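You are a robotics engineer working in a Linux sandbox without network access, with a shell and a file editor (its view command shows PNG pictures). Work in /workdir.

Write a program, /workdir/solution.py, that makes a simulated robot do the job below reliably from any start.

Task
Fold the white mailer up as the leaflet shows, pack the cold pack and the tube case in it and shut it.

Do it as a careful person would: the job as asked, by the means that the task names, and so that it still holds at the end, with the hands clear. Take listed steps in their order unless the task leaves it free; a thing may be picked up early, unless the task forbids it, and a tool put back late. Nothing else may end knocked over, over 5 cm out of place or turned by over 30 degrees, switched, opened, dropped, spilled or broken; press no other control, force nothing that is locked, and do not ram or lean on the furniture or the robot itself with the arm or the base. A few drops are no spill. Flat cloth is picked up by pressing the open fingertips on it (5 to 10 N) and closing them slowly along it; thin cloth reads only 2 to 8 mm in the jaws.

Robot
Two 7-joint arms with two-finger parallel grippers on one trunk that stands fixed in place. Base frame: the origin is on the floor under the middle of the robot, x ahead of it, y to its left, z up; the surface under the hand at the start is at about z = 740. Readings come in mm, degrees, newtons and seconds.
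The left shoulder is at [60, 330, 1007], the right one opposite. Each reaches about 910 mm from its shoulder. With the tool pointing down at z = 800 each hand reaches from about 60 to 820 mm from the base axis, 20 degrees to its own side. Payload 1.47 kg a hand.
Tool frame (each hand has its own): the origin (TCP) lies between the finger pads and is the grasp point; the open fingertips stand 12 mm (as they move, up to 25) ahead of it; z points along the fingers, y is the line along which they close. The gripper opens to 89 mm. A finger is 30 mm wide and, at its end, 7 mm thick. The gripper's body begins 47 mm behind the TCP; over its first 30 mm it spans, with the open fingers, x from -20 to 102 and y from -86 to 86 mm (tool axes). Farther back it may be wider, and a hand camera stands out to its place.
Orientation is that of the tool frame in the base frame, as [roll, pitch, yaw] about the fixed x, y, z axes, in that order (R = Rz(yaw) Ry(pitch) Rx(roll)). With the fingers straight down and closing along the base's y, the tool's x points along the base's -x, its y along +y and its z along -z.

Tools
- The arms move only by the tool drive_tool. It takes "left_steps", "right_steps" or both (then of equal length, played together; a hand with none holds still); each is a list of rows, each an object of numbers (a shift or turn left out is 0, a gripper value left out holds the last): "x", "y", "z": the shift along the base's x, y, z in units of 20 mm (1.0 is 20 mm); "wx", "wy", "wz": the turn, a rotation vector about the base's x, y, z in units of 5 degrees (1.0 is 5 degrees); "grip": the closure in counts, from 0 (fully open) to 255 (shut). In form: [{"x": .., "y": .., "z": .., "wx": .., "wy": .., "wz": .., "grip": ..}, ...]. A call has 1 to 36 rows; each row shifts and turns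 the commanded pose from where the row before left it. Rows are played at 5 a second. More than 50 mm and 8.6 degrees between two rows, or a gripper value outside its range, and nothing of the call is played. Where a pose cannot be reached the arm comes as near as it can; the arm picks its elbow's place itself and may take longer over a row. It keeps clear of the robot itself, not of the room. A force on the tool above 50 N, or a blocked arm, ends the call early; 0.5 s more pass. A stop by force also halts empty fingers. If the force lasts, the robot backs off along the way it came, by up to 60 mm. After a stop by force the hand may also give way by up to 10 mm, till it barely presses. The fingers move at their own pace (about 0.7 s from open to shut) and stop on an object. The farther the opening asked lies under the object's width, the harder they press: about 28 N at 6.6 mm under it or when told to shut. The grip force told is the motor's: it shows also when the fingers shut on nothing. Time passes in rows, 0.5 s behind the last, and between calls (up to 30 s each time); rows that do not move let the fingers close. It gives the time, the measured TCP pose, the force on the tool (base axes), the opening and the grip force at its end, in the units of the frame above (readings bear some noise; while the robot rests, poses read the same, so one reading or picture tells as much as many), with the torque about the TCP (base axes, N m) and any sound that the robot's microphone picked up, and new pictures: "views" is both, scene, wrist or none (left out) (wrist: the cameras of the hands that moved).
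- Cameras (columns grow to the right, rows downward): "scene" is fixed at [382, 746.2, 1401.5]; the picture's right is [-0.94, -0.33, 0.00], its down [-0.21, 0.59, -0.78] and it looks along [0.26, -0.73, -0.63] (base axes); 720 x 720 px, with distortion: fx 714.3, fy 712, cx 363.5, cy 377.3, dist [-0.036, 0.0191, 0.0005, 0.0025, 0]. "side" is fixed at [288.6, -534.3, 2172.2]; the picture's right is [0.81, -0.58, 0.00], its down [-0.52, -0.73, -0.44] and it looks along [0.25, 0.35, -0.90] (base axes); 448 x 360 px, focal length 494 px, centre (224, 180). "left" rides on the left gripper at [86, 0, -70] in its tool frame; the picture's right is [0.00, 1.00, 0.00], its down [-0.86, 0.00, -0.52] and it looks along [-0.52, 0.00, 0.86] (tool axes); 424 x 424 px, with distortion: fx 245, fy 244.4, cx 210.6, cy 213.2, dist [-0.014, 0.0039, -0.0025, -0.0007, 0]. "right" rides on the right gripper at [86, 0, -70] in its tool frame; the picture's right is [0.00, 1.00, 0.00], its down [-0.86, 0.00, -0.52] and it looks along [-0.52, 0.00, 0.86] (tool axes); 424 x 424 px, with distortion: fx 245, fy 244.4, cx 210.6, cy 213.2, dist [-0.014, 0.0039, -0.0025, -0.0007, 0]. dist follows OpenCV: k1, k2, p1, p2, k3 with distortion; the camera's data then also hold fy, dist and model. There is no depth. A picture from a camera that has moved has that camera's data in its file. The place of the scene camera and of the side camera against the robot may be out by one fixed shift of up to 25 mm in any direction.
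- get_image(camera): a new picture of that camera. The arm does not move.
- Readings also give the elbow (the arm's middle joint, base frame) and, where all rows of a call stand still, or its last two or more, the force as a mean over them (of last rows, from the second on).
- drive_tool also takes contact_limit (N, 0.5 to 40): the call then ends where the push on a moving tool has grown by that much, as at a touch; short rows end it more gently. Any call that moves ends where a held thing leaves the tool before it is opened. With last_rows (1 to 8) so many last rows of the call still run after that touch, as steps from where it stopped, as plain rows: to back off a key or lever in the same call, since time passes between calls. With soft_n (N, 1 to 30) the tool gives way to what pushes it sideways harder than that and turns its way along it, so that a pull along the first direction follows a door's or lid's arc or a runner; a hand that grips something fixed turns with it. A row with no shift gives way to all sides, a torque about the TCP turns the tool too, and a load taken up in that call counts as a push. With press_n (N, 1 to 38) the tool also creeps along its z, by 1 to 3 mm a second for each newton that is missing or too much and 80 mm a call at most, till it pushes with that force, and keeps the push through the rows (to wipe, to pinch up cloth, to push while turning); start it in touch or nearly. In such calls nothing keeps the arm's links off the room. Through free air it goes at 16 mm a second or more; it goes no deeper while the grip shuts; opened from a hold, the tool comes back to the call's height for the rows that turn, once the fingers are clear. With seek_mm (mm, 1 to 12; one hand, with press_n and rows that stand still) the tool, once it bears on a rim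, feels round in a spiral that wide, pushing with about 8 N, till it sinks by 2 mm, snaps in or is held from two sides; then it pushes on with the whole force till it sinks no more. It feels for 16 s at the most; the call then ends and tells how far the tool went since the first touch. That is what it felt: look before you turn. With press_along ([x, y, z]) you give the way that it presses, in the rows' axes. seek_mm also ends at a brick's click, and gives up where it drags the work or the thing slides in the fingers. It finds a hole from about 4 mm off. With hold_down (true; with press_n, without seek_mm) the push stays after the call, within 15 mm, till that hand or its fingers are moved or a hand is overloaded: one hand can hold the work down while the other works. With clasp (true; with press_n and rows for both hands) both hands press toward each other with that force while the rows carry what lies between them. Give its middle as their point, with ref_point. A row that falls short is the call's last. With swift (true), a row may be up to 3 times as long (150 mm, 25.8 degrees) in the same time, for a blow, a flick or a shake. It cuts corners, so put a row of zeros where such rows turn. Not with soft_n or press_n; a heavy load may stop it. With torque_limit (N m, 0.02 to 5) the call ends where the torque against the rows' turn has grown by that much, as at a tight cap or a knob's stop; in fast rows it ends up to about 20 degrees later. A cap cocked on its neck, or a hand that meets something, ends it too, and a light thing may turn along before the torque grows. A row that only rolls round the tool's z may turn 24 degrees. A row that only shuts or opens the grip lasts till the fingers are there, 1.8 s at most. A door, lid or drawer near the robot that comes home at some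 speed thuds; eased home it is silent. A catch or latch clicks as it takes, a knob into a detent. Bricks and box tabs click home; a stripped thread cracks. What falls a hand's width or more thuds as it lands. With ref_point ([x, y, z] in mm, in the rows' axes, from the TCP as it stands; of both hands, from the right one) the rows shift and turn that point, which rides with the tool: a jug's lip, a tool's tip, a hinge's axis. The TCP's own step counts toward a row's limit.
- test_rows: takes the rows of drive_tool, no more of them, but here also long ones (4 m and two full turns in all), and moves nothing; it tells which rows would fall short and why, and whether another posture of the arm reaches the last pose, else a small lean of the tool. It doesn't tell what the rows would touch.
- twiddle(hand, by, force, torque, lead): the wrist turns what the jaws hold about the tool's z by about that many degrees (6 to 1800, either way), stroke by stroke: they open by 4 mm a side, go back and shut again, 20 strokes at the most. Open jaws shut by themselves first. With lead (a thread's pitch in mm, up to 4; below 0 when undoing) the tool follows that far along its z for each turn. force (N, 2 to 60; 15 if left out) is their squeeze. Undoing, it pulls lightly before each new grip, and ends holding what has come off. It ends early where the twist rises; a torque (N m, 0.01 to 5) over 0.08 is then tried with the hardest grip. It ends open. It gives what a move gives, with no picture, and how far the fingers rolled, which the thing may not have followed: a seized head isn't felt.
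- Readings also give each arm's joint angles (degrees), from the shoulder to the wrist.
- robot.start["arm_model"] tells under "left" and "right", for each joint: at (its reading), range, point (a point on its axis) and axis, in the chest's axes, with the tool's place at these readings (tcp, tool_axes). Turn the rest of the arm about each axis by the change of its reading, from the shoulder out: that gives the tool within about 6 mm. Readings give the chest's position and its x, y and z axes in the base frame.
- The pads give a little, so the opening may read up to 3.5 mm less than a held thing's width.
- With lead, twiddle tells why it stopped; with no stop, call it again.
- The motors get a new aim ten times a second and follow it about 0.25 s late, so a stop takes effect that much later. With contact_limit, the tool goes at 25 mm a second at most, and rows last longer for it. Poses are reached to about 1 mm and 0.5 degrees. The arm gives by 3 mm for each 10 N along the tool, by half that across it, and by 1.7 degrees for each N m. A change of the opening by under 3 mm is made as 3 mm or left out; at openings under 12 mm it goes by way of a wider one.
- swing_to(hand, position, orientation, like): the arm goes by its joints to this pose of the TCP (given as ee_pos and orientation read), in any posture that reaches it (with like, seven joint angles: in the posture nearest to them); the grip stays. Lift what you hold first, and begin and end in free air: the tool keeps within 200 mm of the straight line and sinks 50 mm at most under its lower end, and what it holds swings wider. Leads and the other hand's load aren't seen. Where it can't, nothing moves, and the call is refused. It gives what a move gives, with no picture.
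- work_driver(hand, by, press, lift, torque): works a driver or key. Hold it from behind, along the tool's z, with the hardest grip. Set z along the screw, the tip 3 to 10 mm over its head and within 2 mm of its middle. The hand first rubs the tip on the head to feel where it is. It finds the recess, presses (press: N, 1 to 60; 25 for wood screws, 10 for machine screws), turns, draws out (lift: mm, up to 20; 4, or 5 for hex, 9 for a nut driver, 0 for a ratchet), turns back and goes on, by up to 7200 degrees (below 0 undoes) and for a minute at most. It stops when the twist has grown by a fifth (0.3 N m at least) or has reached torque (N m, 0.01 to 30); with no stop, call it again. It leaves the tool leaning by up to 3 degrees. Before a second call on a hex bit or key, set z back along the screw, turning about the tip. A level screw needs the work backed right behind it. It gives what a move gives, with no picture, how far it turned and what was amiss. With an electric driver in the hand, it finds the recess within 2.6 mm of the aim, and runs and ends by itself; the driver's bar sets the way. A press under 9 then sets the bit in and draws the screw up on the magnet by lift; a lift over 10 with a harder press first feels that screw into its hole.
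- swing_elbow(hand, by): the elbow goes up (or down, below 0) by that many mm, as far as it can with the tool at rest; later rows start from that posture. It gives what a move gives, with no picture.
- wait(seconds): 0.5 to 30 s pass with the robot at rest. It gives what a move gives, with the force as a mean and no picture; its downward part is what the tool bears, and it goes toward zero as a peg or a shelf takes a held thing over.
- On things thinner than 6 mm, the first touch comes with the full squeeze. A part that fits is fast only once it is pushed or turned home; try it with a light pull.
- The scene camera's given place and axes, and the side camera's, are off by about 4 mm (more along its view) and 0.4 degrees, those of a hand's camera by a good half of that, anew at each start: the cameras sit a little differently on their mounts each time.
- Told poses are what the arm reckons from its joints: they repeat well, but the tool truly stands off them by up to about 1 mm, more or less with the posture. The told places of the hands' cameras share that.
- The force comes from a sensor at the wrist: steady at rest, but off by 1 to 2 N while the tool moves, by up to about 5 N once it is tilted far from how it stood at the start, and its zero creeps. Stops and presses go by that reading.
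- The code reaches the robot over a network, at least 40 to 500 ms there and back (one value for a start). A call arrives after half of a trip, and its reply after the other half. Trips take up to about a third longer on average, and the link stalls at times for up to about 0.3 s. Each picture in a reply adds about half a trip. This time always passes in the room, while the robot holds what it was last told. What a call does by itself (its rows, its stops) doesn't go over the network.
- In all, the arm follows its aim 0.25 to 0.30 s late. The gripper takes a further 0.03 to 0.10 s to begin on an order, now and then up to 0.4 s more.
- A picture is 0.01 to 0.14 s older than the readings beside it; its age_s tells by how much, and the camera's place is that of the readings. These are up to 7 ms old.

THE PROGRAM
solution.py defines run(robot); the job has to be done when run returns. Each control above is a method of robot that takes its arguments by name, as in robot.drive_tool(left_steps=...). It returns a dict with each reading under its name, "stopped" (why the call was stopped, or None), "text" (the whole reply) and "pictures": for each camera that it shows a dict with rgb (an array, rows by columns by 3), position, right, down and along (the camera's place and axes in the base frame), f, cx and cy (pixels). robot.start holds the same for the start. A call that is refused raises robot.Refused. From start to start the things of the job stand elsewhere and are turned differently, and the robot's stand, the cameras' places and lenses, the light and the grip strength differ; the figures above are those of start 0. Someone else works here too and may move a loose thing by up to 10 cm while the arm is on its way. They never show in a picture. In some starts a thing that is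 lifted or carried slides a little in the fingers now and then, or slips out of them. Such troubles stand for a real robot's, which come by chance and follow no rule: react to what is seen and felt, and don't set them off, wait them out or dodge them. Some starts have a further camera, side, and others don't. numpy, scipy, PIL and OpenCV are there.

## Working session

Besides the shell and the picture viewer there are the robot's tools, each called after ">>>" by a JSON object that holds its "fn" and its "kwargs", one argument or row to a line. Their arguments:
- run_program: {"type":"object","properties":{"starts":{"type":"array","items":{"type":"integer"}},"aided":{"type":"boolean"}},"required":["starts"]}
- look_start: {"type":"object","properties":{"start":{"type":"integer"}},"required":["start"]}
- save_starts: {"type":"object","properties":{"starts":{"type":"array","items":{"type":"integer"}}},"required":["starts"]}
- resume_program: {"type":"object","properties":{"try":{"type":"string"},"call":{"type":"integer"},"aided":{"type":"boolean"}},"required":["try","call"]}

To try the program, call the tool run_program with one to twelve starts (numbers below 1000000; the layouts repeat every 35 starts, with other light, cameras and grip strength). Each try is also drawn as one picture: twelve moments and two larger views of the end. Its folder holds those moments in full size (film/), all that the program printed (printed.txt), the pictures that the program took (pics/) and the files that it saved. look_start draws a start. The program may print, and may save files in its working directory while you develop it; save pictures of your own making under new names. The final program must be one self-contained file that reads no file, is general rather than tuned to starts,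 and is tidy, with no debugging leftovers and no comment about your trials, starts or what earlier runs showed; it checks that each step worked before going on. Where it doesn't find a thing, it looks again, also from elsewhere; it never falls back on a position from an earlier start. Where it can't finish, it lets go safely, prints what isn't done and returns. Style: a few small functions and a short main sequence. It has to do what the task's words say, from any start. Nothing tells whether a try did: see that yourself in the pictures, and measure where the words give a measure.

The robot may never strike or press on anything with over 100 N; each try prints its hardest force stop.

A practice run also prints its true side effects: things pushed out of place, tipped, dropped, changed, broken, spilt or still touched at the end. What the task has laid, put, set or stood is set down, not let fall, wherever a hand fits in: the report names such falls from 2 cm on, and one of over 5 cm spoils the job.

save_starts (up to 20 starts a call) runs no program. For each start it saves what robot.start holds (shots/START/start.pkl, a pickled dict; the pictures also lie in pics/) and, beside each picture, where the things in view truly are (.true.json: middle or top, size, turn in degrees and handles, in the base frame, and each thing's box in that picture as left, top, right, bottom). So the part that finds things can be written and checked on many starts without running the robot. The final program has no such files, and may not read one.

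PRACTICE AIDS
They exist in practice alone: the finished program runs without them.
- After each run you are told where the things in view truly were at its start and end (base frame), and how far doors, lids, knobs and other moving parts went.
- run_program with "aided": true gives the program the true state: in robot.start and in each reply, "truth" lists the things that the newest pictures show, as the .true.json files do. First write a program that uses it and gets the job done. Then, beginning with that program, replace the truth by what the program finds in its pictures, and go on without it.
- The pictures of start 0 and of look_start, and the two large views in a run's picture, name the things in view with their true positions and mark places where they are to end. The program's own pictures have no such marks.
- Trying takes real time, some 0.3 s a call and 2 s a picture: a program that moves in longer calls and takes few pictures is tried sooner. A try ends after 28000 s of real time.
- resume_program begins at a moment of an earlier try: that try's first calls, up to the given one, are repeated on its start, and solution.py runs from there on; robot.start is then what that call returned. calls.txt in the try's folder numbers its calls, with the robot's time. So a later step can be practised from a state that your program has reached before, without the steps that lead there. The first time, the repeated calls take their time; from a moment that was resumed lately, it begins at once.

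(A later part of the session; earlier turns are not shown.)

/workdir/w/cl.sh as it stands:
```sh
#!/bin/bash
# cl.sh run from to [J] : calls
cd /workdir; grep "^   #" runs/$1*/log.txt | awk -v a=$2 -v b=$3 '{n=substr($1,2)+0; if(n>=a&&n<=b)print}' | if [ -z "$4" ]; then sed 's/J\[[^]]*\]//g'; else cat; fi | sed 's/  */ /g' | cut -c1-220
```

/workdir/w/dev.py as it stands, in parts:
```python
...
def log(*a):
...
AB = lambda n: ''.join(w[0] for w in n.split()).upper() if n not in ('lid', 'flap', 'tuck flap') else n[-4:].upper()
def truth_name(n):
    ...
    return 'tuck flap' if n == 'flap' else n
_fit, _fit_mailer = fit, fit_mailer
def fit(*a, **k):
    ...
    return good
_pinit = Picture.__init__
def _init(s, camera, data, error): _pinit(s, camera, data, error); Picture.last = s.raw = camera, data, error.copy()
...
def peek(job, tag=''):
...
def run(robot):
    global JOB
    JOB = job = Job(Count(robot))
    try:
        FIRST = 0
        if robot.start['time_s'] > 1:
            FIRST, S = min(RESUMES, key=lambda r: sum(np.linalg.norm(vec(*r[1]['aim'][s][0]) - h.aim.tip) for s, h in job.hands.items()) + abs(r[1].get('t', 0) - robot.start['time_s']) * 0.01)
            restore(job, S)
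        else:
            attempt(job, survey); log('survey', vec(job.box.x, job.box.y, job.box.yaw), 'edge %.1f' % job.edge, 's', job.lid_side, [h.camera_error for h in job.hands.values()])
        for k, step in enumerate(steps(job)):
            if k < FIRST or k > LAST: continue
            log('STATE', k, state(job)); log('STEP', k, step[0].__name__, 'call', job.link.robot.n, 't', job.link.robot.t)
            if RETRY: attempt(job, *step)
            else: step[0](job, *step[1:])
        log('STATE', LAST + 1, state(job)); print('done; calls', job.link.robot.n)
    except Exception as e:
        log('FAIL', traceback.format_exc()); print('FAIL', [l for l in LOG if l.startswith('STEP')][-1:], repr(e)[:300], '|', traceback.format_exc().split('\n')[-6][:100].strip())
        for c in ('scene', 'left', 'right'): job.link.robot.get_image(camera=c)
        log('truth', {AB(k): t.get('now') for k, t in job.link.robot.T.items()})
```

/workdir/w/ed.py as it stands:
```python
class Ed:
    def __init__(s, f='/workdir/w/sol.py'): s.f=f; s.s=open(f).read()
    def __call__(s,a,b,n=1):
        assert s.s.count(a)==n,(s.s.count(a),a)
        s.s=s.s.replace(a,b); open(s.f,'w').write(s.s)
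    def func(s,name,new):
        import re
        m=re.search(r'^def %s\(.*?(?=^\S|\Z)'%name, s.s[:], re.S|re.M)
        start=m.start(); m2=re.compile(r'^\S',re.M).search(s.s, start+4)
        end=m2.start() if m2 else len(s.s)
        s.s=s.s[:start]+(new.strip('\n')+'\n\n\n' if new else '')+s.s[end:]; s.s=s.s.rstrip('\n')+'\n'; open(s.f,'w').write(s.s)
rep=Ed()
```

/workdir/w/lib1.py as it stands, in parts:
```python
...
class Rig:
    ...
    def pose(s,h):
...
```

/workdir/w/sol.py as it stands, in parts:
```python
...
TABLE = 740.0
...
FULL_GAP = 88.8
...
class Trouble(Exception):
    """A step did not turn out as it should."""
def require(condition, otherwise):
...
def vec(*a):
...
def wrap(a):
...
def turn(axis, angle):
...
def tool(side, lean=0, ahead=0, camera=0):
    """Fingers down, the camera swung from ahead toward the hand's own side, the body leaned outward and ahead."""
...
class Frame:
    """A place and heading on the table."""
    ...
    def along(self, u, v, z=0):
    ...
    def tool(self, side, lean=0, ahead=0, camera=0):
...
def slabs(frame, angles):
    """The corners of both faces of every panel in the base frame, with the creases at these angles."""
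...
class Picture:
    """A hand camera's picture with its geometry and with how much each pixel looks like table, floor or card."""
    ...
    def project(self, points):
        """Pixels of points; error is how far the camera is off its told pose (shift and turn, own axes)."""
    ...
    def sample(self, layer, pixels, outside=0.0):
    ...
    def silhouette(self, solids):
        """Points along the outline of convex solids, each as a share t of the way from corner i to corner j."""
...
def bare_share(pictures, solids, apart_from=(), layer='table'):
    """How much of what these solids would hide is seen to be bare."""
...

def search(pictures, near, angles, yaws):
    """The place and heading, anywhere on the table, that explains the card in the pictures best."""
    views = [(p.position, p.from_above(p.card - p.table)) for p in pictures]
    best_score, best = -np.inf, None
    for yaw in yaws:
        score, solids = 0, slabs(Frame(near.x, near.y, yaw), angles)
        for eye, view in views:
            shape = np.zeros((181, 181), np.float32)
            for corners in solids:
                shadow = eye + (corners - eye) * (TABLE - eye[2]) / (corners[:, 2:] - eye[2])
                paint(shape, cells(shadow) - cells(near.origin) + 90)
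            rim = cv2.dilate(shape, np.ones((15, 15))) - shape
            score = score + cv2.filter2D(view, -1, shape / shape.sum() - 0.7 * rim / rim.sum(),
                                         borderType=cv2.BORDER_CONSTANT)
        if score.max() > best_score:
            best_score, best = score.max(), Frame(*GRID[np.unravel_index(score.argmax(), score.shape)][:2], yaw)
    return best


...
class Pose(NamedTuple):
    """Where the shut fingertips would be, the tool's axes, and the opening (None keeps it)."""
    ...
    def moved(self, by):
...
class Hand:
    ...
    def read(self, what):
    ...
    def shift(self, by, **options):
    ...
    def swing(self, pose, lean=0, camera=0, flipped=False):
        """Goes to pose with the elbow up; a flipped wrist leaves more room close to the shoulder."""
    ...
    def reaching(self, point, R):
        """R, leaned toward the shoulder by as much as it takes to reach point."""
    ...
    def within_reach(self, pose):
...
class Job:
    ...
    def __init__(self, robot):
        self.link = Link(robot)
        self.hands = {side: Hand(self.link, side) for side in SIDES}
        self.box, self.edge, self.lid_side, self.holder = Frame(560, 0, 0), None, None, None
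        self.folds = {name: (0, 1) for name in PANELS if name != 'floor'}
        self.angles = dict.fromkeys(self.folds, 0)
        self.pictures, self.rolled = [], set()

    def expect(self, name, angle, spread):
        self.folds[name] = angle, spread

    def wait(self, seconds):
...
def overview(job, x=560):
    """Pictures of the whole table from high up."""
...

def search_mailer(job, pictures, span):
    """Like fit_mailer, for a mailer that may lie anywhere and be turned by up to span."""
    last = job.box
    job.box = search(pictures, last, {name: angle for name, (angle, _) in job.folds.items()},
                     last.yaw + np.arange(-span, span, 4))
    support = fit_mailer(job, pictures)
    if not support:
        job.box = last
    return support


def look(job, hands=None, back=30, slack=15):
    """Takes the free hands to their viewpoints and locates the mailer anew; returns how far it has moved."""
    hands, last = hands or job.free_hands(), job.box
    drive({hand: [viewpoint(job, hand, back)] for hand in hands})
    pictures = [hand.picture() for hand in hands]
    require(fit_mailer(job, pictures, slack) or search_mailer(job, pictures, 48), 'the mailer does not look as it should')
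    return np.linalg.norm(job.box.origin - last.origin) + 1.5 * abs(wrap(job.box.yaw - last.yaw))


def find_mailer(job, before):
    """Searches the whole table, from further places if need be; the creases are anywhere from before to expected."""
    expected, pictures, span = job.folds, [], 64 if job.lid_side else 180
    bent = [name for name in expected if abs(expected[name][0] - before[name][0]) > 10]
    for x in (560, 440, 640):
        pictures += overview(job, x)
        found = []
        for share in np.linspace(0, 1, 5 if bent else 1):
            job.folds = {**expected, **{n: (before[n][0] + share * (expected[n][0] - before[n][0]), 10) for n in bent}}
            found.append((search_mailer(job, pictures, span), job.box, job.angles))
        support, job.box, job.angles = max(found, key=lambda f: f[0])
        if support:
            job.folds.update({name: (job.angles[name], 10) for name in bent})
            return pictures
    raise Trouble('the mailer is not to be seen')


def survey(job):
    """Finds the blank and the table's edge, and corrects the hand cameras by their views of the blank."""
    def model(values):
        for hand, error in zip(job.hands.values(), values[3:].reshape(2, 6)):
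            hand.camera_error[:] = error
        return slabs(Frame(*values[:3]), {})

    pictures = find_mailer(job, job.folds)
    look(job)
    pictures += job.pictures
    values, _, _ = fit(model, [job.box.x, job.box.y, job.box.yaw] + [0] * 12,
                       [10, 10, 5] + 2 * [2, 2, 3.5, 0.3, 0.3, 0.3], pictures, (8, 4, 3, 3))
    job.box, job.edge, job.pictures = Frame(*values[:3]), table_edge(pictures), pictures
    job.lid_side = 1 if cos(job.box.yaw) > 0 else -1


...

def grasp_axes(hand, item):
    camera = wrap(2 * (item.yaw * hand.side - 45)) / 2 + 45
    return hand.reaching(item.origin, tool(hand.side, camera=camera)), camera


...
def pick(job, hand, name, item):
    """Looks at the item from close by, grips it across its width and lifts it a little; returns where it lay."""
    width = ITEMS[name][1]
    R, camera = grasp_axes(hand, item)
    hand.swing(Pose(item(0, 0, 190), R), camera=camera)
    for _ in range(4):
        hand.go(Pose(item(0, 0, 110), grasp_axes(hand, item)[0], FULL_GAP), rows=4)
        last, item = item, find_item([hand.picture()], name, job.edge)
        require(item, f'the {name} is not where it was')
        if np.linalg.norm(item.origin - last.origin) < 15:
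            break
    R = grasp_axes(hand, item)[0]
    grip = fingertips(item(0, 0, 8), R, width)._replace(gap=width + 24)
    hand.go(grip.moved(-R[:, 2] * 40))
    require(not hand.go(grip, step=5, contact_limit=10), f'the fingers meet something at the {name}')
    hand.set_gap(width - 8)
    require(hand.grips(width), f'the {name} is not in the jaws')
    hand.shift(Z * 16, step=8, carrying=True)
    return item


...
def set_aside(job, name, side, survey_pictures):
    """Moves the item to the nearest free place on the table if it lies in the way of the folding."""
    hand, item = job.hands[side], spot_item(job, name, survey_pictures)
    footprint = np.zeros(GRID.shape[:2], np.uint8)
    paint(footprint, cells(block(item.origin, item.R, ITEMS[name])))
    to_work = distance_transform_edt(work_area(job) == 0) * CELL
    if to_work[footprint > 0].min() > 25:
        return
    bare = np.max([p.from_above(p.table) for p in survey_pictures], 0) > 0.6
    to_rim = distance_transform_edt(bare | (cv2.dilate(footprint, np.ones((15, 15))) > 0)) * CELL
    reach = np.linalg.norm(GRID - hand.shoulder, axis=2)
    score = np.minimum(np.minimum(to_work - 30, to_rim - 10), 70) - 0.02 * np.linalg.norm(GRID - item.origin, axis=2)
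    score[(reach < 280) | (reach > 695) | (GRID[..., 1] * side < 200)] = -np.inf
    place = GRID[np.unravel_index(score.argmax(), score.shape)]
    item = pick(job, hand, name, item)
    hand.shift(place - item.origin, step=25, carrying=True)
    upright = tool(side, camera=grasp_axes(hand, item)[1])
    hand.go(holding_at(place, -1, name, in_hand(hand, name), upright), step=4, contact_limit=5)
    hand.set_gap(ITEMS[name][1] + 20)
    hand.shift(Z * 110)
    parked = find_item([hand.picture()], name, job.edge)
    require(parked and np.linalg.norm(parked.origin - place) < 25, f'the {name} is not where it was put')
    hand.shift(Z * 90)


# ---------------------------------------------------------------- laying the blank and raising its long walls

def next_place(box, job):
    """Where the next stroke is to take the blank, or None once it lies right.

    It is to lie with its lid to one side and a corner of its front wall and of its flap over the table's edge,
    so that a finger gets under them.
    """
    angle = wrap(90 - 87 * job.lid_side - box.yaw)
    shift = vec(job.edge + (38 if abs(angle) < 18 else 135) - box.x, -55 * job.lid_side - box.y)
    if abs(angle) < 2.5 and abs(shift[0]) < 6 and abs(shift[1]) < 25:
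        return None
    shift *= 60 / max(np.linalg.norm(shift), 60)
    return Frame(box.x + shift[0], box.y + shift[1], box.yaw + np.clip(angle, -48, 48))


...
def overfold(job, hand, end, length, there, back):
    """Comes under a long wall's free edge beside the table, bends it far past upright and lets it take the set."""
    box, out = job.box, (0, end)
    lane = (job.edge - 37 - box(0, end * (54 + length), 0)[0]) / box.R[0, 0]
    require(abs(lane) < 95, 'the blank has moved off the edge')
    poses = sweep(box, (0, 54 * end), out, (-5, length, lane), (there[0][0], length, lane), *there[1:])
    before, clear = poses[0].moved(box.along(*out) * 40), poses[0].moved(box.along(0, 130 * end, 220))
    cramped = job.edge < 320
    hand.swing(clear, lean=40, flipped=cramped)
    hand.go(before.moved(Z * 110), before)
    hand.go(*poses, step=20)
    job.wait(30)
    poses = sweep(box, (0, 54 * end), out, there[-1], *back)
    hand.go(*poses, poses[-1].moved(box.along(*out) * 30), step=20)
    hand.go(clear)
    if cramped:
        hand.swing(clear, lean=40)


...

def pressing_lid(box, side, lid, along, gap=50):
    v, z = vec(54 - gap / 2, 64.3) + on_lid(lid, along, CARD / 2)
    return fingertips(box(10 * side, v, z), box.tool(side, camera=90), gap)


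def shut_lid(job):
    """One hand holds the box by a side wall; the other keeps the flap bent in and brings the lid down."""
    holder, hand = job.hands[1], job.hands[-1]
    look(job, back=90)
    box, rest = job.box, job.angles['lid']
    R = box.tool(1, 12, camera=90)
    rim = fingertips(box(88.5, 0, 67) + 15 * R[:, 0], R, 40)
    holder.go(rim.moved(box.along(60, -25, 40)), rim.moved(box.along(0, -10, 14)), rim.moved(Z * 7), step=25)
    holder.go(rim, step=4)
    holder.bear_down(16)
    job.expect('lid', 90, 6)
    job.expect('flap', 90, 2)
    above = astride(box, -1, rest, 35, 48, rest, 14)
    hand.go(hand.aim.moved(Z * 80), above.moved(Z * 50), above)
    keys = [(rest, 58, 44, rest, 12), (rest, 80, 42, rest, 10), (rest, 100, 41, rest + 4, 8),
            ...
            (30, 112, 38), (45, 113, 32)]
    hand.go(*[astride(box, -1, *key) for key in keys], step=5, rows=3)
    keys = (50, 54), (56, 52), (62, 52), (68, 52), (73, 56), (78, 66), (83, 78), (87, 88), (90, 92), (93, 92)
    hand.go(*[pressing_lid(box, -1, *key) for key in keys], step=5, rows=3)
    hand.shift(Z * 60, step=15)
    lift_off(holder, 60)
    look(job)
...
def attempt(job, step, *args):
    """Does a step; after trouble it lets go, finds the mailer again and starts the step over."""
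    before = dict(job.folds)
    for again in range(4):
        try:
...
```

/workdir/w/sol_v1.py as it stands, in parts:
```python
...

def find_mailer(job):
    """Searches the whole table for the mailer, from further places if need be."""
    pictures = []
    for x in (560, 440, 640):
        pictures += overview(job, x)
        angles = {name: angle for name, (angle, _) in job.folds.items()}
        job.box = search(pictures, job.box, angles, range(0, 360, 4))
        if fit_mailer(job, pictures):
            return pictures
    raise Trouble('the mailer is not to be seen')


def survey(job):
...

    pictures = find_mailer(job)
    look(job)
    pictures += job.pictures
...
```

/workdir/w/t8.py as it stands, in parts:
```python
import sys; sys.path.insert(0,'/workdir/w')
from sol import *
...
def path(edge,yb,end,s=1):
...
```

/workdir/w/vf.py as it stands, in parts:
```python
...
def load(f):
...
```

```bash
cd /workdir; cat > w/tr.sh <<'E'
#!/bin/bash
# tr.sh run [n] : the n calls before each trouble
cd /workdir; grep -v "^STATE" runs/$1*/log.txt | grep -B${2:-3} "^TROUBLE" | sed 's/moved \[[^]]*\] //; s/sd \[[^]]*\] //; s/  */ /g; s/stopped in //; s/the force on the tool//' | cut -c1-${3:-150}
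E
chmod +x w/tr.sh; w/tr.sh 061_start4 3; w/tr.sh 061_start22 5 | head -14; w/tr.sh 061_start6 4 | head -5
```

```text
 #42 drive t77 l [482 38 768] F[-0.4 0.3 0.6] w0.0 g23 J[ 31 27 0 116 15 40 -21] r [ 351 -111 768] F[0.3 0.4 0. ] w0.0 g21 J[ -1 3 37 159 3 9 74] 
 #43 drive t79 l [482 37 767] F[-2.4 1.5 6.1] w0.0 g23 J[ 31 27 0 116 15 40 -22] r [ 351 -111 767] F[-1.5 -0.8 4.7] w0.0 g21 J[ -1 3 37 159 2 8 75] 
 #44 drive t83 l [440 59 768] F[-0.9 -0.8 2.4] w0.0 g23 J[ 37 18 -3 133 23 26 9] r [ 419 -139 768] F[-0.2 0.8 2. ] w0.0 g0 J[-15 12 39 146 4 19 25] ro
TROUBLE Trouble('row 19 (right hand):  passed its limit at 50 N (the readings are from after the stop); the commanded pose is now the measured one')
--
 #340 drive t774 r [479 -10 883] F[1.2 1. 4.4] w44.8 g3 J[ 20 17 18 111 -6 53 131] 
 #341 drive t775 r [485 -10 875] F[2.2 0.6 5.7] w44.8 g4 J[ 20 18 18 111 -7 52 131] 
 #342 drive t779 r [496 -10 856] F[1.9 0.7 3.6] w51.7 g4 J[ 20 22 17 108 -7 51 130] row 17 (left hand):  passed its limit at 50 N (the readings are fr
TROUBLE Trouble('row 17 (left hand):  passed its limit at 50 N (the readings are from after the stop); the commanded pose is now the measured one')
--
 #365 drive t826 r [478 -10 890] F[2.2 0.5 2.6] w43.9 g2 J[ 19 16 20 111 -7 54 132] 
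 #366 drive t827 r [488 -10 874] F[ 2.9 -1.2 4.3] w44.5 g2 J[ 19 19 19 110 -8 52 132] 
 #367 drive t833 r [530 -6 852] F[ 0. -2.1 4. ] w50.4 g6 J[ 18 29 18 99 -8 55 125] row 27 (right hand):  passed its limit at 50 N (the readings are fr
TROUBLE Trouble('row 27 (right hand):  passed its limit at 50 N (the readings are from after the stop); the commanded pose is now the measured one')
--
 #387 drive t867 l [489 112 827] F[-0.4 0.6 2.3] w40.0 g0 J[ 7 11 17 131 13 32 112] 
 #388 drive t869 l [490 111 827] F[-4.4 2.4 15.3] w41.2 g4 J[ 7 12 18 131 14 32 111] 
 #389 drive t872 r [524 -92 949] F[ 0. -0.2 -0.4] w41.2 g0 J[ 15 64 15 27 8 132 116] 
TROUBLE Trouble('right hand out of reach, approached as far as the arm can: row 9 (row 9: the arm is stretched; short by 27.0 mm and 7.0 degrees)')
--
 #408 drive t907 l [490 112 828] F[-0.2 0.1 2.3] w40.0 g0 J[ 8 11 16 131 13 32 112] 
 #409 drive t908 l [490 111 827] F[-4.5 1.9 15.2] w41.2 g3 J[ 8 12 17 131 14 32 111] 
 #410 drive t911 r [532 -32 996] F[ 0.2 -0.2 -0.8] w41.6 g0 J[ 22 58 19 25 -1 125 119] 
TROUBLE Trouble('right hand out of reach, approached as far as the arm can: row 8 (row 8: the arm is stretched; short by 44.0 mm and 7.0 degrees)')
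 #98 drive t226 r [354 43 767] F[-6.6 -2.2 19.4] w0.0 g22 J[-59 -59 104 124 73 62 4] 
 #99 drive t227 l [309 257 964] F[-1.2 0.1 0.3] w0.0 g23 J[-13 -48 17 155 24 73 81] 
 fit #100 ok [343.6 50.2 175.4] err [ 3.6 -1.8 -0.6] n 101 / 170 sh 0.002 BW=81/80 LBE=-9/-14 RBE=-11/-14
 #101 swing t232 l [273 311 943] F[-2.8 0.2 1.3] w0.0 g23 J[ -18 -2 -17 141 -148 -71 123] 
 #102 drive t235 l [264 220 730] F[-3.1 0.4 1.6] w0.0 g23 J[ -16 34 -10 155 -108 -42 74] row 7 (left hand):  passed its limit at 50 N (the readings ar
TROUBLE Trouble('row 7 (left hand):  passed its limit at 50 N (the readings are from after the stop); the commanded pose is now the measured one')
--
 #121 drive t271 r [357 38 767] F[-5.1 -5.8 20.8] w0.0 g22 J[ 22 22 28 130 -17 29 62] 
 #122 drive t272 l [311 250 964] F[-0.9 0.3 0.2] w0.0 g23 J[ -5 -46 12 155 20 71 87] 
 fit #123 ok [344.6 49.2 175. ] err [ 2.6 -0.8 -1. ] n 102 / 172 sh 0.001 BW=80/79 LBE=-9/-14 RBE=-11/-14
 #124 swing t276 l [274 310 943] F[-2.9 0.4 1. ] w0.0 g22 J[ -19 -1 -15 140 -148 -71 123] 
 #125 drive t279 l [264 219 730] F[-2.8 0.4 1.6] w0.0 g0 J[ -15 34 -10 155 -108 -42 76] row 7 (left hand):  passed its limit at 50 N (the readings are
TROUBLE Trouble('row 7 (left hand):  passed its limit at 50 N (the readings are from after the stop); the commanded pose is now the measured one')
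--
 item cold pack None ([783.0, 398.0, 748.0], -28.0, 0)
 #230 drive t567 l [546 204 963] F[ 0.6 0.5 -0.4] w0.0 g22 J[ -8 5 19 113 9 61 97] 
 item cold pack [776.8 388.6 154.8] ([783.0, 398.0, 748.0], -28.0, 0)
 #232 drive t571 l [767 382 954] F[0.4 0.5 0. ] w0.0 g22 J[ -8 65 22 21 -20 93 -22] 
TROUBLE Trouble('left hand out of reach, approached as far as the arm can: row 15 (row 15: the arm is stretched; short by 10.0 mm and 3.0 degrees)')
```

```bash
cd /workdir; grep -v "^STATE" runs/061_start4/log.txt | awk '/STEP 14/{f=1} f' | sed 's/moved \[[^]]*\] //; s/sd \[[^]]*\] //; s/J\[[^]]*\]//g; s/  */ /g' | awk '/^ #/{n=substr($1,2)+0; if(n<332||n>343) next} {print}' | head -42 | cut -c1-150; w/cl.sh 060_start2 297 306; grep survey runs/061*/log.txt | cut -c1-80; ls runs/061_start4/film runs/061_start4/pics | tail -30 | tr '\n' ' '
```

```text
STEP 14 pack call 264 t 649.1
 fit #270 ok [474. 0.9 91.3] err [1. 0.9 0.3] n 248 / 298 sh 0.000 FW=91 BW=89 LID=-29 FLAP=50/49 LW=94/96 RW=94/89
 item cold pack None ([601.0, 326.0, 748.0], 172.0, 0)
 item cold pack [609.6 300.9 182.1] ([601.0, 326.0, 748.0], 172.0, 0)
 item cold pack [602.4 325.7 171.4] ([601.0, 326.0, 748.0], 172.0, 0)
 item cold pack [602.3 326.3 171.9] ([601.0, 326.0, 748.0], 172.0, 0)
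 in hand [ 0.3 -2.8 0.2] est [602.7 326.3 763.8] ([602.0, 326.0, 765.0], 172.0, 0)
 fit #286 ok [474.7 0. 90.7] err [ 1.7 0. -0.3] n 105 / 144 sh 0.000 FW=90/90 BW=89/89 LID=-29/-30 FLAP=49/49 LW=94/96 RW=94/89
 in hand [ 2.6 -2.7 0.4] est [579.9 95.5 764.5] ([579.0, 92.0, 766.0], -90.0, 0)
 fit #295 ok [472.3 -0.4 90.4] err [1.3 0.6 0.4] n 242 / 295 sh 0.000 FW=91/90 BW=89/89 LID=-30/-30 FLAP=51/49 LW=93/96 RW=94/89
 item cold pack [478.6 -0.9 91.7] ([478.0, -3.0, 751.0], -88.0, 0)
STEP 15 pack call 298 t 703.3
 fit #301 ok [472.1 -0.5 90.4] err [1.1 0.5 0.4] n 250 / 301 sh 0.000 FW=90/90 BW=89 LID=-30/-30 FLAP=51/49 LW=93/96 RW=94/89
 item tube case None ([485.0, -465.0, 751.0], -6.0, 0)
 item tube case None ([485.0, -465.0, 751.0], -6.0, 0)
 item tube case [ 485.4 -461.4 173.8] ([485.0, -465.0, 751.0], -6.0, 0)
 item tube case [ 484.3 -463.6 173.3] ([485.0, -465.0, 751.0], -6.0, 0)
 in hand [-0.5 -3.7 -0.1] est [ 483.7 -463.5 765.9] ([485.0, -464.0, 767.0], -7.0, 0)
 fit #320 ok [472.3 0.5 90.6] err [1.3 1.5 0.6] n 139 / 154 sh 0.000 FW=90/90 BW=89/89 LID=-30/-30 FLAP=54/49 LW=94/96 RW=94/89
 in hand [ 1. -5.9 1.4] est [580.7 -91.3 769.2] ([580.0, -92.0, 768.0], -90.0, 0)
 fit #329 ok [472.2 -0.1 90.4] err [1.2 0.9 0.4] n 249 / 294 sh 0.000 FW=90/90 BW=89/89 LID=-30/-30 FLAP=50/49 LW=93/96 RW=94/89
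 item tube case [476.4 1.8 90. ] ([475.0, 0.0, 771.0], -89.0, 0)
 #332 drive t754 r [ 441 -204 964] F[ 0.4 0. -0.2] w0.0 g23 
STEP 16 shut_lid call 332 t 754.0
 #333 drive t756 l [383 204 965] F[-0.5 0.1 0.3] w0.0 g23 r [ 382 -205 963] F[ 0.2 -0.1 -0.5] w0.0 g23 
 fit #335 ok [471.6 0.3 90.5] err [0.6 1.3 0.5] n 166 / 232 sh 0.002 FW=90/90 BW=89 LID=-27/-30 FLAP=55/49 LW=93/96 RW=93/89
 #336 drive t760 l [471 108 833] F[-0.4 0. 0.2] w40.0 g0 
 #337 drive t762 l [472 108 827] F[-1. 0.3 2.5] w40.0 g0 
 #338 drive t763 l [472 108 827] F[-5.1 2.4 17.2] w41.6 g5 
 #339 drive t766 r [345 -10 956] F[ 0.8 0.3 -0.5] w41.9 g0 
 #340 drive t774 r [479 -10 883] F[1.2 1. 4.4] w44.8 g3 
 #341 drive t775 r [485 -10 875] F[2.2 0.6 5.7] w44.8 g4 
 #342 drive t779 r [496 -10 856] F[1.9 0.7 3.6] w51.7 g4 stopped in row 17 (left hand): the force on the tool passed its limit at 50 N (the readings a
TROUBLE Trouble('stopped in row 17 (left hand): the force on the tool passed its limit at 50 N (the readings are from after the stop); the commanded p
 #343 wait t780 l [474 108 828] F[-1.4 0.6 2.7] w40.0 g0 r [496 -10 856] F[1.8 0.7 3.2] w51.7 g4 
 fit #354 BAD [475.5 0.9 90.5] err [0.5 0.9 0.5] n 114 / 229 sh 0.233 FW=90 BW=89 LID=-30 FLAP=55/62 LW=94/96 RW=94/89
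 fit #354 ok [476. 1. 90.2] err [1. 1. 0.2] n 222 / 257 sh 0.001 FW=90 BW=90 LID=27 FLAP=63/62 LW=94/96 RW=94/89
 fit #354 ok [476. 1. 90.2] err [1. 1. 0.2] n 220 / 252 sh 0.002 FW=90 BW=90 LID=27 FLAP=72/62 LW=94/96 RW=94/89
 fit #354 ok [476. 1. 90.5] err [1. 1. 0.5] n 196 / 236 sh 0.001 FW=90 BW=90 LID=57 FLAP=88/62 LW=94/96 RW=94/89
 fit #354 ok [475.9 0.9 90.5] err [0.9 0.9 0.5] n 191 / 224 sh 0.001 FW=90 BW=90 LID=89 FLAP=90/62 LW=94/96 RW=94/89
 fit #357 ok [476.8 -0.3 90.8] err [ 1.8 -0.3 0.8] n 182 / 231 sh 0.002 FW=91 BW=90 LID=32 FLAP=62/62 LW=94/96 RW=94/89
 fit #360 ok [475.6 0.1 90.6] err [0.6 0.1 0.6] n 205 / 242 sh 0.000 FW=90 BW=90 LID=33/31 FLAP=61/62 LW=94/96 RW=94/89
 #298 drive t642 l [490 107 834] F[0.1 0. 0.9] w40.0 g0 
 #299 drive t643 l [490 107 828] F[-0.6 0.3 3.7] w40.0 g0 
 #300 drive t645 l [491 106 827] F[-5.1 1.9 15.6] w41.6 g4 
 #301 drive t648 r [362 -14 955] F[-0.3 0.1 0.1] w42.0 g0 
 #302 drive t656 r [498 -12 887] F[1.2 0.1 2.6] w43.6 g0 
 #303 drive t657 r [505 -12 875] F[1.4 0.4 3.3] w44.0 g2 
 #304 drive t664 r [555 -10 825] F[-0.5 -0.1 3.1] w50.0 g0 
 #305 drive t665 r [555 -11 884] F[-0.3 -0.1 -0.7] w50.0 g0 
 #306 drive t666 l [490 107 856] F[0. 0.2 0.5] w40.0 g0 stopped in row 3 (left hand): the held thing left the tool; the commanded pose is now the measured one
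runs/061_start22/log.txt:survey [524.4 207.7 129.8] edge 299.2 s -1 [array([-0.5
runs/061_start4/log.txt:survey [406.5 -46.6 -75.4] edge 294.9 s 1 [array([ 0.3, 
runs/061_start6/log.txt:survey [684.3 -31.7  70.4] edge 497.1 s 1 [array([ 1.6, 
427_left.json 427_left.png 428_right.json 428_right.png 430_left.json 430_left.png 431_right.json 431_right.png 433_left.json 433_left.png 434_right.json 434_right.png 449_left.json 449_left.png 450_right.json 450_right.png 452_left.json 452_left.png 453_right.json 453_right.png 455_left.json 455_left.png 456_right.json 456_right.png 467_scene.json 467_scene.png 468_left.json 468_left.png 469_right.json 469_right.png 
```

```bash
cd /workdir/w; cat > t9.py <<'E'
import sys,pickle,glob; sys.path.insert(0,'/workdir/w')
from sol import *
np.set_printoptions(precision=2,suppress=True,linewidth=220)
rows=[]
for r in sys.argv[1:]:
    fs=sorted(glob.glob(f'/workdir/runs/{r}/fit*.pkl'))
    for f in [fs[2],fs[6]]:
        d=pickle.load(open(f,'rb')); e=d['edge']
        for raw in d['pics']:
            p=Picture(*raw); xs=np.arange(-30,30,0.5)+round((e-295)/50)*50+290; ys=np.arange(-420,420,4)
            G=np.stack(np.meshgrid(xs,ys,[TABLE],indexing='ij'),-1)[:,:,0]
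            px=p.project(G); t=p.sample(p.table,px,np.nan)
            ok=(t[-10:].mean(0)>0.8)&(t[:10].mean(0)<0.3)
            if ok.sum()<8: continue
            pr=t[:,ok]; lo,hi=pr[:10].mean(0),pr[-10:].mean(0); ed=xs[-1]-0.5*((pr-lo)/(hi-lo)).sum(0)
            k=np.polyfit(ys[ok],ed,1)
            print(r,f[-13:],p.camera,p.position.round(),'n',ok.sum(),'edge %.1f'%np.median(ed),'y %d..%d'%(ys[ok].min(),ys[ok].max()),'slope %.2f deg'%np.degrees(k[0]),'est %.1f'%e)
            rows.append(np.stack([p.sample(raw[1]['rgb'][...,c],px) for c in range(3)],-1).repeat(4,1))
cv2.imwrite('m.png',np.vstack(rows)[...,::-1].astype(np.uint8)[:960])
E
python3 t9.py 061_start22 061_start4 061_start6 060_start2
```

```text
061_start22 fit041_30.pkl left [ 496.  507. 1017.] n 121 edge 300.2 y -284..400 slope -0.10 deg est 299.2
061_start22 fit041_30.pkl right [ 493.  -92. 1018.] n 54 edge 300.2 y 8..416 slope 0.25 deg est 299.2
061_start22 fit070_30.pkl left [ 332.  372. 1016.] n 44 edge 297.4 y 192..364 slope -0.11 deg est 299.2
061_start4 fit027_30.pkl left [ 377.  256. 1018.] n 22 edge 294.7 y 168..252 slope -0.51 deg est 294.9
061_start4 fit027_30.pkl right [ 377. -348. 1017.] n 36 edge 295.1 y -344..-184 slope -0.82 deg est 294.9
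061_start4 fit041_30.pkl left [ 399.  247. 1016.] n 66 edge 298.6 y -300..240 slope -0.50 deg est 294.9
061_start4 fit041_30.pkl right [ 399. -356. 1017.] n 56 edge 296.6 y -352..208 slope 0.56 deg est 294.9
061_start6 fit013_30.pkl left [ 654.  270. 1018.] n 100 edge 499.0 y -380..244 slope -0.45 deg est 497.1
061_start6 fit013_30.pkl right [ 654. -332. 1018.] n 87 edge 498.3 y -304..288 slope 0.22 deg est 497.1
061_start6 fit042_30.pkl right [ 506. -355. 1017.] n 43 edge 496.8 y -352..-176 slope 0.15 deg est 497.1
060_start2 fit027_30.pkl left [ 517.  186. 1017.] n 46 edge 395.5 y -404..184 slope -0.45 deg est 395.2
060_start2 fit027_30.pkl right [ 518. -417. 1017.] n 43 edge 397.2 y -412..172 slope -0.04 deg est 395.2
060_start2 fit055_30.pkl left [ 403.  357. 1017.] n 46 edge 393.7 y 176..356 slope -0.17 deg est 395.2
```

View /workdir/w/m.png

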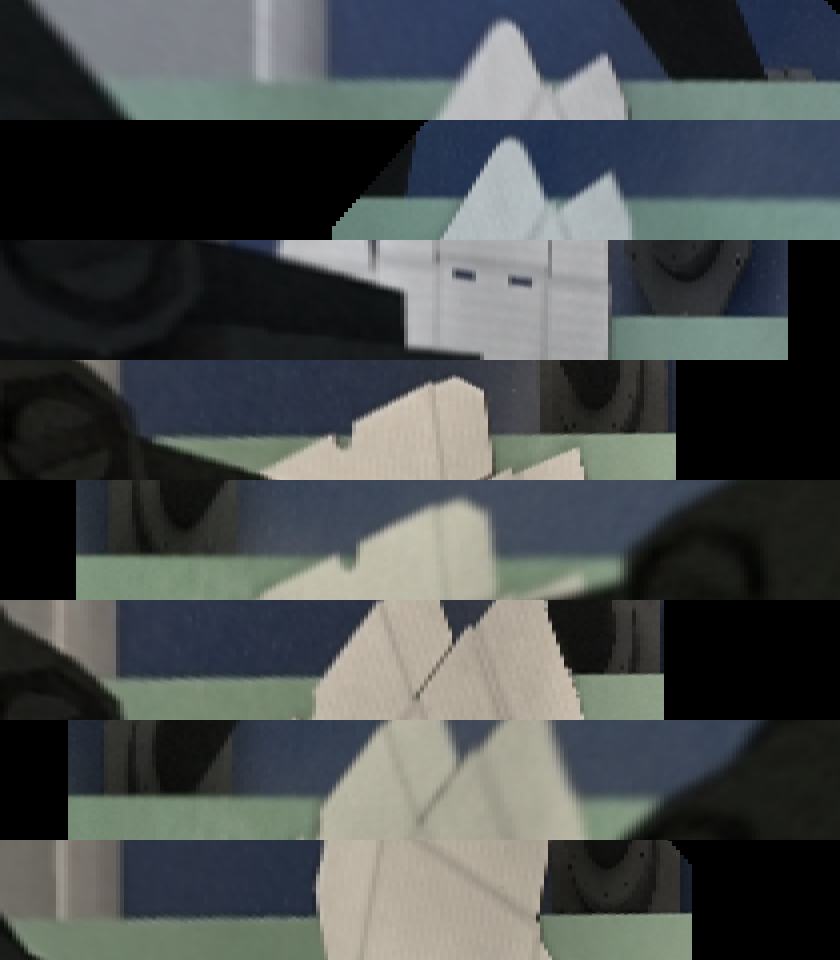

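```bash
cd /workdir/w; python3 - <<'E'
from ed import rep
rep("job.edge + (38 if abs(angle) < 18 else 135)","job.edge + (32 if abs(angle) < 18 else 135)")
rep("wrap(90 - 87 * job.lid_side - box.yaw)","wrap(90 - 88 * job.lid_side - box.yaw)")
rep("lane = (job.edge - 37 - box","lane = (job.edge - 41 - box")
rep("require(abs(lane) < 95,","require(abs(lane) < 98,")
rep('''    before, clear = poses[0].moved(box.along(*out) * 40), poses[0].moved(box.along(0, 130 * end, 220))
''','''    square = turn(Z, 90 - 90 * job.lid_side - box.yaw)
    poses = [pose._replace(R=square @ pose.R) if pose.tip[2] < TABLE - 10 else pose for pose in poses]
    before, clear = (poses[0].moved(vec(0, y * end * job.lid_side, z)) for y, z in ((40, 0), (130, 220)))
''')
rep('''def grasp_axes(hand, item):
    camera = wrap(2 * (item.yaw * hand.side - 45)) / 2 + 45
    return hand.reaching(item.origin, tool(hand.side, camera=camera)), camera
''','''def grasp_heading(hand, item):
    """The camera's swing with which the jaws close across the item."""
    return wrap(2 * (item.yaw * hand.side - 45)) / 2 + 45


def over_item(hand, item, height):
    return hand.within_reach(Pose(item(0, 0, height), tool(hand.side, camera=grasp_heading(hand, item)), FULL_GAP))
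''')
rep('''    R, camera = grasp_axes(hand, item)
    hand.swing(Pose(item(0, 0, 190), R), camera=camera)
''','''    hand.swing(over_item(hand, item, 190), camera=grasp_heading(hand, item))
''')
rep("hand.go(Pose(item(0, 0, 110), grasp_axes(hand, item)[0], FULL_GAP), rows=4)","hand.go(over_item(hand, item, 110), rows=4)")
rep("R = grasp_axes(hand, item)[0]\n","R = over_item(hand, item, 24).R\n")
rep("camera=grasp_axes(hand, item)[1])","camera=grasp_heading(hand, item))")
rep("    hand.shift(Z * 110)\n    parked","    hand.go(hand.aim.moved(Z * 30), hand.within_reach(hand.aim.moved(Z * 110)))\n    parked")
rep("    hand.shift(Z * 90)\n\n\n# -","    hand.go(hand.within_reach(hand.aim.moved(Z * 90)))\n\n\n# -")
E
cat > extra.py <<'E'
_go = Hand.go
def shut_lid(job):
    holder, hand = job.hands[1], job.hands[-1]
    def go(s, *poses, **o):
        if s is hand and poses[-1].gap == 50:
            for p in poses:
                _go(s, p, **o); log('     holder', holder.read('ee_pos'), holder.read('ft_force'), holder.read('grip_width')); peek(job)
        else: return _go(s, *poses, **o)
    Hand.go = go
    _shut(job)
E
sed -i '1i _shut = shut_lid' extra.py; cd ..; w/build.sh 20 False 061_start4:16
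```

```text
061_start4 'n': 332
```

>>> {"fn": "resume_program", "kwargs": {
  "try": "061_start4",
  "call": 332,
  "aided": true
}}

```text
start 4: the program ran to its end; ended at 799 s after 37 calls; force stops 1, the hardest at 50 N; side effects: none; picture: runs/062_start4/film.png
truly, at the start (base frame, mm): white mailer middle [406.0, -47.0, 741.0], turned -76.0 degrees; cold pack middle [601.0, 326.0, 748.0], turned 172.0 degrees; white mailer inside top [410.0, -46.0, 743.0], turned -76.0 degrees; tube case middle [483.0, -349.0, 751.0], turned -6.0 degrees; white mailer right inner wall middle [454.0, -235.0, 741.0], turned to 0.0 degrees (shut 90.0, open 0.0); white mailer right wall top middle [446.0, -201.0, 741.0], turned to 0.0 degrees (shut 90.0, open 0.0); white mailer right front ear middle [353.0, -178.0, 741.0], turned to -0.0 degrees (shut 90.0, open 0.0); white mailer right outer wall middle [437.0, -168.0, 741.0], turned to -0.0 degrees (shut 90.0, open 0.0); white mailer left outer wall middle [375.0, 74.0, 741.0], turned to -0.0 degrees (shut 90.0, open 0.0); white mailer left wall top middle [366.0, 108.0, 741.0], turned to 0.0 degrees (shut 90.0, open 0.0); white mailer left inner wall middle [357.0, 141.0, 741.0], turned to 0.0 degrees (shut 90.0, open 0.0); white mailer left back ear middle [459.0, 85.0, 741.0], turned to 0.0 degrees (shut 90.0, open 0.0); white mailer left front ear middle [296.0, 42.0, 741.0], turned to -0.0 degrees (shut 90.0, open 0.0); white mailer right back ear middle [516.0, -136.0, 741.0], turned to 0.0 degrees (shut 90.0, open 0.0); white mailer front wall middle [323.0, -68.0, 741.0], turned to 0.0 degrees (shut 90.0, open 0.0); white mailer back wall middle [489.0, -25.0, 741.0], turned to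 -0.0 degrees (shut 90.0, open 0.0)
truly, at the end (base frame, mm): white mailer middle [473.0, -1.0, 741.0], turned 90.0 degrees; cold pack middle [479.0, -3.0, 751.0], turned -88.0 degrees; white mailer inside top [469.0, -1.0, 743.0], turned 90.0 degrees; white mailer left lid wing middle [477.0, -83.0, 817.0], turned to 89.4 degrees (shut 90.0, open 0.0); white mailer right lid wing middle [475.0, 78.0, 817.0], turned to 96.2 degrees (shut 90.0, open 0.0); white mailer right wall top middle [472.0, 89.0, 805.0], turned to 80.1 degrees (shut 90.0, open 0.0); white mailer left wall top middle [474.0, -91.0, 805.0], turned to 81.1 degrees (shut 90.0, open 0.0); white mailer left outer wall middle [474.0, -95.0, 773.0], turned to 89.6 degrees (shut 90.0, open 0.0); white mailer right outer wall middle [472.0, 92.0, 773.0], turned to 89.6 degrees (shut 90.0, open 0.0); white mailer left back ear middle [444.0, -91.0, 771.0], turned to 89.5 degrees (shut 90.0, open 0.0); white mailer right back ear middle [443.0, 89.0, 771.0], turned to 89.5 degrees (shut 90.0, open 0.0); white mailer right inner wall middle [472.0, 85.0, 775.0], turned to 99.2 degrees (shut 90.0, open 0.0); white mailer left inner wall middle [473.0, -88.0, 775.0], turned to 98.2 degrees (shut 90.0, open 0.0); white mailer right front ear middle [502.0, 89.0, 771.0], turned to 89.5 degrees (shut 90.0, open 0.0); white mailer left front ear middle [503.0, -91.0, 771.0], turned to 89.5 degrees (shut 90.0, open 0.0); white mailer lid middle [462.0, -1.0, 836.0], turned to 52.3 degrees (shut 90.0, open 0.0)
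truly, parts that move: white mailer right inner wall turns from 90 (shut) to 0 (open) degrees: 0 at the start, 0 to 109 on the way, 99.2 at the end; white mailer right wall top turns from 90 (shut) to 0 (open) degrees: 0 at the start, 0 to 99.2 on the way, 80.1 at the end; white mailer right front ear turns from 90 (shut) to 0 (open) degrees: -0 at the start, -6.2 to 161.6 on the way, 89.5 at the end; white mailer right outer wall turns from 90 (shut) to 0 (open) degrees: -0 at the start, -0 to 90.4 on the way, 89.6 at the end; white mailer left outer wall turns from 90 (shut) to 0 (open) degrees: -0 at the start, -0 to 90.4 on the way, 89.6 at the end; white mailer left wall top turns from 90 (shut) to 0 (open) degrees: 0 at the start, -0.1 to 99.3 on the way, 81.1 at the end; white mailer left inner wall turns from 90 (shut) to 0 (open) degrees: 0 at the start, 0 to 103.7 on the way, 98.2 at the end; white mailer left back ear turns from 90 (shut) to 0 (open) degrees: 0 at the start, -30.5 to 165.7 on the way, 89.5 at the end
done; calls 369
```

```bash
cd /workdir; grep -v "^STATE" runs/062_start4/log.txt | sed 's/moved \[[^]]*\] //; s/sd \[[^]]*\] //; s/J\[[^]]*\]//g; s/  */ /g; s/ [LR][FB]E=[0-9]*//g; s/ [LR][OI]W=[0-9]*//g; s/ [LR]WT=[0-9]*//g' | sed -n '7,50p' | cut -c1-120; grep -c . runs/062_start4/printed.txt;  tail -5 runs/062_start4/printed.txt
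```

```text
 #339 drive t764 r [340 -10 954] F[ 0.2 -0.1 -0.3] w41.9 g0 
 #340 drive t772 r [476 -10 887] F[1.9 0.9 2.4] w43.6 g1 
 #341 drive t774 r [484 -10 875] F[ 2.3 -0.6 4.8] w44.8 g3 
 #342 drive t775 r [484 -10 866] F[2.3 0.5 4.1] w51.7 g2 
 holder [472.2 107.7 826.5] [-3.7 1.6 15.7] 41.2
 peek [472.0, -1.0, 741.0] 90.0 BW=90 FW=90 LLW=89 LID=47 RLW=96 FLAP=108
 #344 drive t777 r [486 -10 861] F[ 2.7 -0.1 6.6] w52.4 g4 
 holder [472.2 107.7 826.5] [-3.5 1.7 15.6] 41.2
 peek [472.0, -1.0, 741.0] 90.0 BW=91 FW=90 LLW=89 LID=52 RLW=96 FLAP=108
 #346 drive t778 r [490 -10 857] F[ 2.5 -0.4 5.8] w52.0 g4 
 holder [472.3 107.7 826.6] [-3.6 1.7 15.5] 41.2
 peek [472.0, -1.0, 741.0] 90.0 BW=91 FW=90 LLW=89 LID=57 RLW=96 FLAP=104
 #348 drive t780 r [492 -10 855] F[-2.8 -3.3 13.6] w52.4 g6 
 holder [472.3 107.7 826.6] [-3.2 1.7 15.2] 40.9
 peek [472.0, -1.0, 741.0] 90.0 BW=91 FW=88 LLW=89 LID=58 RLW=96 FLAP=103
 #350 drive t782 r [494 -10 856] F[-1.1 -0.7 2.3] w51.7 g5 stopped in row 3 (right hand): the held thing left the tool; 
 #351 drive t783 r [498 -10 847] F[ 2.6 -0.6 4.6] w51.1 g3 
 holder [472.5 107.7 826.5] [-3.2 1.6 15.7] 41.2
 peek [472.0, -1.0, 741.0] 90.0 FW=89 LLW=89 LID=70 RLW=96 FLAP=88
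 #353 drive t785 r [506 -9 842] F[-0.3 -0.1 1.1] w50.0 g1 stopped in row 3 (right hand): the held thing left the tool; t
 #354 drive t786 r [507 -9 841] F[-0.7 1.1 1.7] w50.0 g1 
 holder [472.6 107.7 826.5] [-3. 1.5 15.2] 40.9
 peek [472.0, -1.0, 741.0] 90.0 FW=89 LLW=89 LID=77 RLW=96 FLAP=62
 #356 drive t788 r [520 -10 836] F[-0.9 0.1 1. ] w50.0 g1 
 holder [472.6 107.6 826.5] [-3.1 1.4 15.9] 40.9
 peek [472.0, -1.0, 741.0] 90.0 FW=89 LLW=89 LID=83 RLW=96 FLAP=61
 #358 drive t789 r [530 -9 833] F[-3.2 -0.6 4.4] w50.8 g3 
 holder [472.6 107.6 826.5] [-2.6 1.4 14.9] 40.9
 peek [472.0, -1.0, 741.0] 90.0 FW=90 LLW=89 LID=85 RLW=96 FLAP=52
 #360 drive t791 r [533 -9 831] F[-5.9 -0.8 8.2] w51.1 g5 
 holder [472.6 107.6 826.4] [-2.5 0.6 15.7] 40.9
 peek [473.0, -1.0, 741.0] 90.0 FW=91 LLW=89 LID=86 RLW=96 FLAP=46
 #362 drive t793 r [534 -9 830] F[-7.1 -3.4 14.4] w52.0 g6 
 holder [472.5 107.6 826.4] [-2.4 0.5 15.5] 40.9
 peek [473.0, -1.0, 741.0] 90.0 FW=91 LLW=89 LID=87 RLW=96 FLAP=42
 #364 drive t794 r [534 -10 882] F[ 0.3 -0.2 -0.7] w49.7 g0 
 #365 drive t796 l [470 108 861] F[-0.7 0. 0. ] w40.0 g0 stopped in row 3 (left hand): the held thing left the tool; the
 #366 drive t797 l [470 109 886] F[-0.7 0.1 0. ] w40.0 g0 
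 #367 drive t799 l [442 203 964] F[-0.5 0. 0.1] w0.0 g23 r [ 442 -204 963] F[ 0.3 -0.1 -0.4] w0.0 g23 
 fit #369 ok [474.8 -0.8 91. ] err [1.8 0.2 1. ] n 140 / 212 sh 0.009 FW=90/91 BW=90/91 LID=90/52 FLAP=90/48 LW=94/96 RW
1
done; calls 369
```

```bash
cd /workdir/w; rm extra.py
python3 - <<'E'
from ed import rep
rep('''        self.pictures, self.rolled = [], set()

    def expect(self, name, angle, spread):
        self.folds[name] = angle, spread
''','''        self.pictures, self.bent_from, self.rolled = [], {}, set()

    def expect(self, name, angle, spread):
        if abs(angle - self.folds[name][0]) > 10:
            self.bent_from.setdefault(name, self.folds[name][0])
        self.folds[name] = angle, spread
''')
rep.func('fit_mailer','''
def fit_mailer(pictures, box, folds, slack):
    """How well the pictures bear out the refitted mailer (0 if they do not), its place and its creases."""
    def model(values):
        return slabs(Frame(*values[:3]), dict(zip(folds, values[3:])))

    angles, spreads = zip(*folds.values())
    values, doubt, support = fit(model, (box.x, box.y, box.yaw, *angles), (slack, slack, slack / 2, *spreads), pictures)
    solids = model(values)
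    in_view = sum(np.isfinite(p.sample(p.ground, p.silhouette(solids)[3], np.nan)).sum() for p in pictures)
    good = support > max(35, 0.4 * in_view) and max(doubt[:3] * (1, 1, 2)) < 2.5 and bare_share(pictures, solids) < 0.03
    return support * good, Frame(*values[:3]), dict(zip(folds, values[3:]))
''')
rep.func('search_mailer','''
def locate(job, pictures, slack=15, span=0):
    """Refits the mailer, whose latest folds may have come only part of the way; tells whether it was found.

    With a span it may lie anywhere, turned by up to that much.
    """
    found = []
    for share in np.linspace(1, 0, 5 if job.bent_from else 1):
        partly = {n: (a + share * (job.folds[n][0] - a), 10) for n, a in job.bent_from.items() if share < 1}
        folds = {**job.folds, **partly}
        box = search(pictures, job.box, {n: a for n, (a, _) in folds.items()}, span) if span else job.box
        support, box, angles = fit_mailer(pictures, box, folds, slack)
        found.append((support * (0.88 if partly else 1), box, angles, partly))
    support, box, angles, partly = max(found, key=lambda f: f[0])
    if support:
        job.box, job.angles, job.pictures, job.bent_from = box, angles, pictures, {}
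        job.folds.update({name: (angles[name], 10) for name in partly})
    return support > 0
''')
rep("def search(pictures, near, angles, yaws):","def search(pictures, near, angles, span):")
rep("    for yaw in yaws:\n","    for yaw in near.yaw + np.arange(-span, span, 4):\n")
rep("require(fit_mailer(job, pictures, slack) or search_mailer(job, pictures, 48), ","require(locate(job, pictures, slack) or locate(job, pictures, span=48), ")
rep.func('find_mailer','''
def find_mailer(job):
    """Searches the whole table from high up, from further places if need be, and then looks from close by."""
    pictures = []
    for x in (560, 440, 640):
        pictures += overview(job, x)
        if locate(job, pictures, span=64 if job.lid_side else 180):
            look(job)
            return pictures + job.pictures
    raise Trouble('the mailer is not to be seen')
''')
rep('''    pictures = find_mailer(job, job.folds)
    look(job)
    pictures += job.pictures
''','''    pictures = find_mailer(job)
''')
rep('''    before = dict(job.folds)
    for again''','''    for again''')
rep('''                find_mailer(job, before)
                look(job)
''','''                find_mailer(job)
''')
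rep("def pressing_lid(box, side, lid, along, gap=50):","def pressing_lid(box, side, lid, along, gap):")
rep('''    keys = (50, 54), (56, 52), (62, 52), (68, 52), (73, 56), (78, 66), (83, 78), (87, 88), (90, 92), (93, 92)
''','''    keys = [(50, 56, 44), (56, 54, 44), (62, 54, 44), (66, 54, 44),
            (73, 56, 52), (78, 66, 52), (83, 78, 52), (87, 88, 52), (90, 92, 52), (93, 92, 52)]
''')
d=open('dev.py').read()
a=d.index("_fit, _fit_mailer = "); b=d.index("_pinit =")
d=d[:a]+'''_fit, _fit_mailer, _locate = fit, fit_mailer, locate
def fit(*a, **k):
    fit.last = r = _fit(*a, **k); return r
HYP = []
def fit_mailer(*a):
    r = _fit_mailer(*a); HYP.append((r[0],) + fit.last); return r
def locate(job, pictures, slack=15, span=0):
    before = dict(box=(job.box.x, job.box.y, job.box.yaw), folds=dict(job.folds), slack=slack, call=job.link.robot.n, edge=job.edge)
    HYP.clear(); good = _locate(job, pictures, slack, span); T = job.link.robot.T; m = T.get('white mailer')
    _, v, d, n = next((h for h in HYP if good and h[1][0] == job.box.x), HYP[0])
    err = np.round([v[0] - m['centre'][0], v[1] - m['centre'][1], wrap(v[2] - m['yaw'])], 1) if m else ''
    ang = ' '.join(f"{AB(k)}={a:.0f}" + (f"/{T[truth_name(k)]['now']:.0f}" if truth_name(k) in T else '') for k, a in zip(job.folds, v[3:]) if abs(a) > 3 and job.folds[k][1] > 0.6 and 'ear' not in k or abs(T.get(truth_name(k), {}).get('now', a) - a) > 5)
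    S = slabs(Frame(*v[:3]), dict(zip(job.folds, v[3:])))
    log('  fit #%d' % job.link.robot.n, 'ok' if good else 'BAD', v[:3], 'moved', v[:3] - before['box'], 'err', err, 'sd', d[:3], 'n %d/%d' % (n, sum(np.isfinite(p.sample(p.ground, p.silhouette(S)[3], np.nan)).sum() for p in pictures)), [int(h[0]) for h in HYP] if len(HYP) > 1 else '', 'sh %.3f' % bare_share(pictures, S), ang)
    before.update(truth=dict(T), pics=[p.raw for p in pictures]); job.link.robot.stale = True
    pickle.dump(before, open('fit%03d_%d.pkl' % (job.link.robot.n, slack), 'wb'))
    return good
'''+d[b:]
open('dev.py','w').write(d)
E
cat > extra.py <<'E'
_shut = shut_lid
_go = Hand.go
def shut_lid(job):
    holder, hand = job.hands[1], job.hands[-1]
    def go(s, *poses, **o):
        if s is hand and poses[-1].gap == 52:
            for p in poses:
                _go(s, p, **o); peek(job)
        else: return _go(s, *poses, **o)
    Hand.go = go
    _shut(job)
E
cd ..; w/build.sh 20 False 061_start4:16
```

```text
061_start4 'n': 332
```

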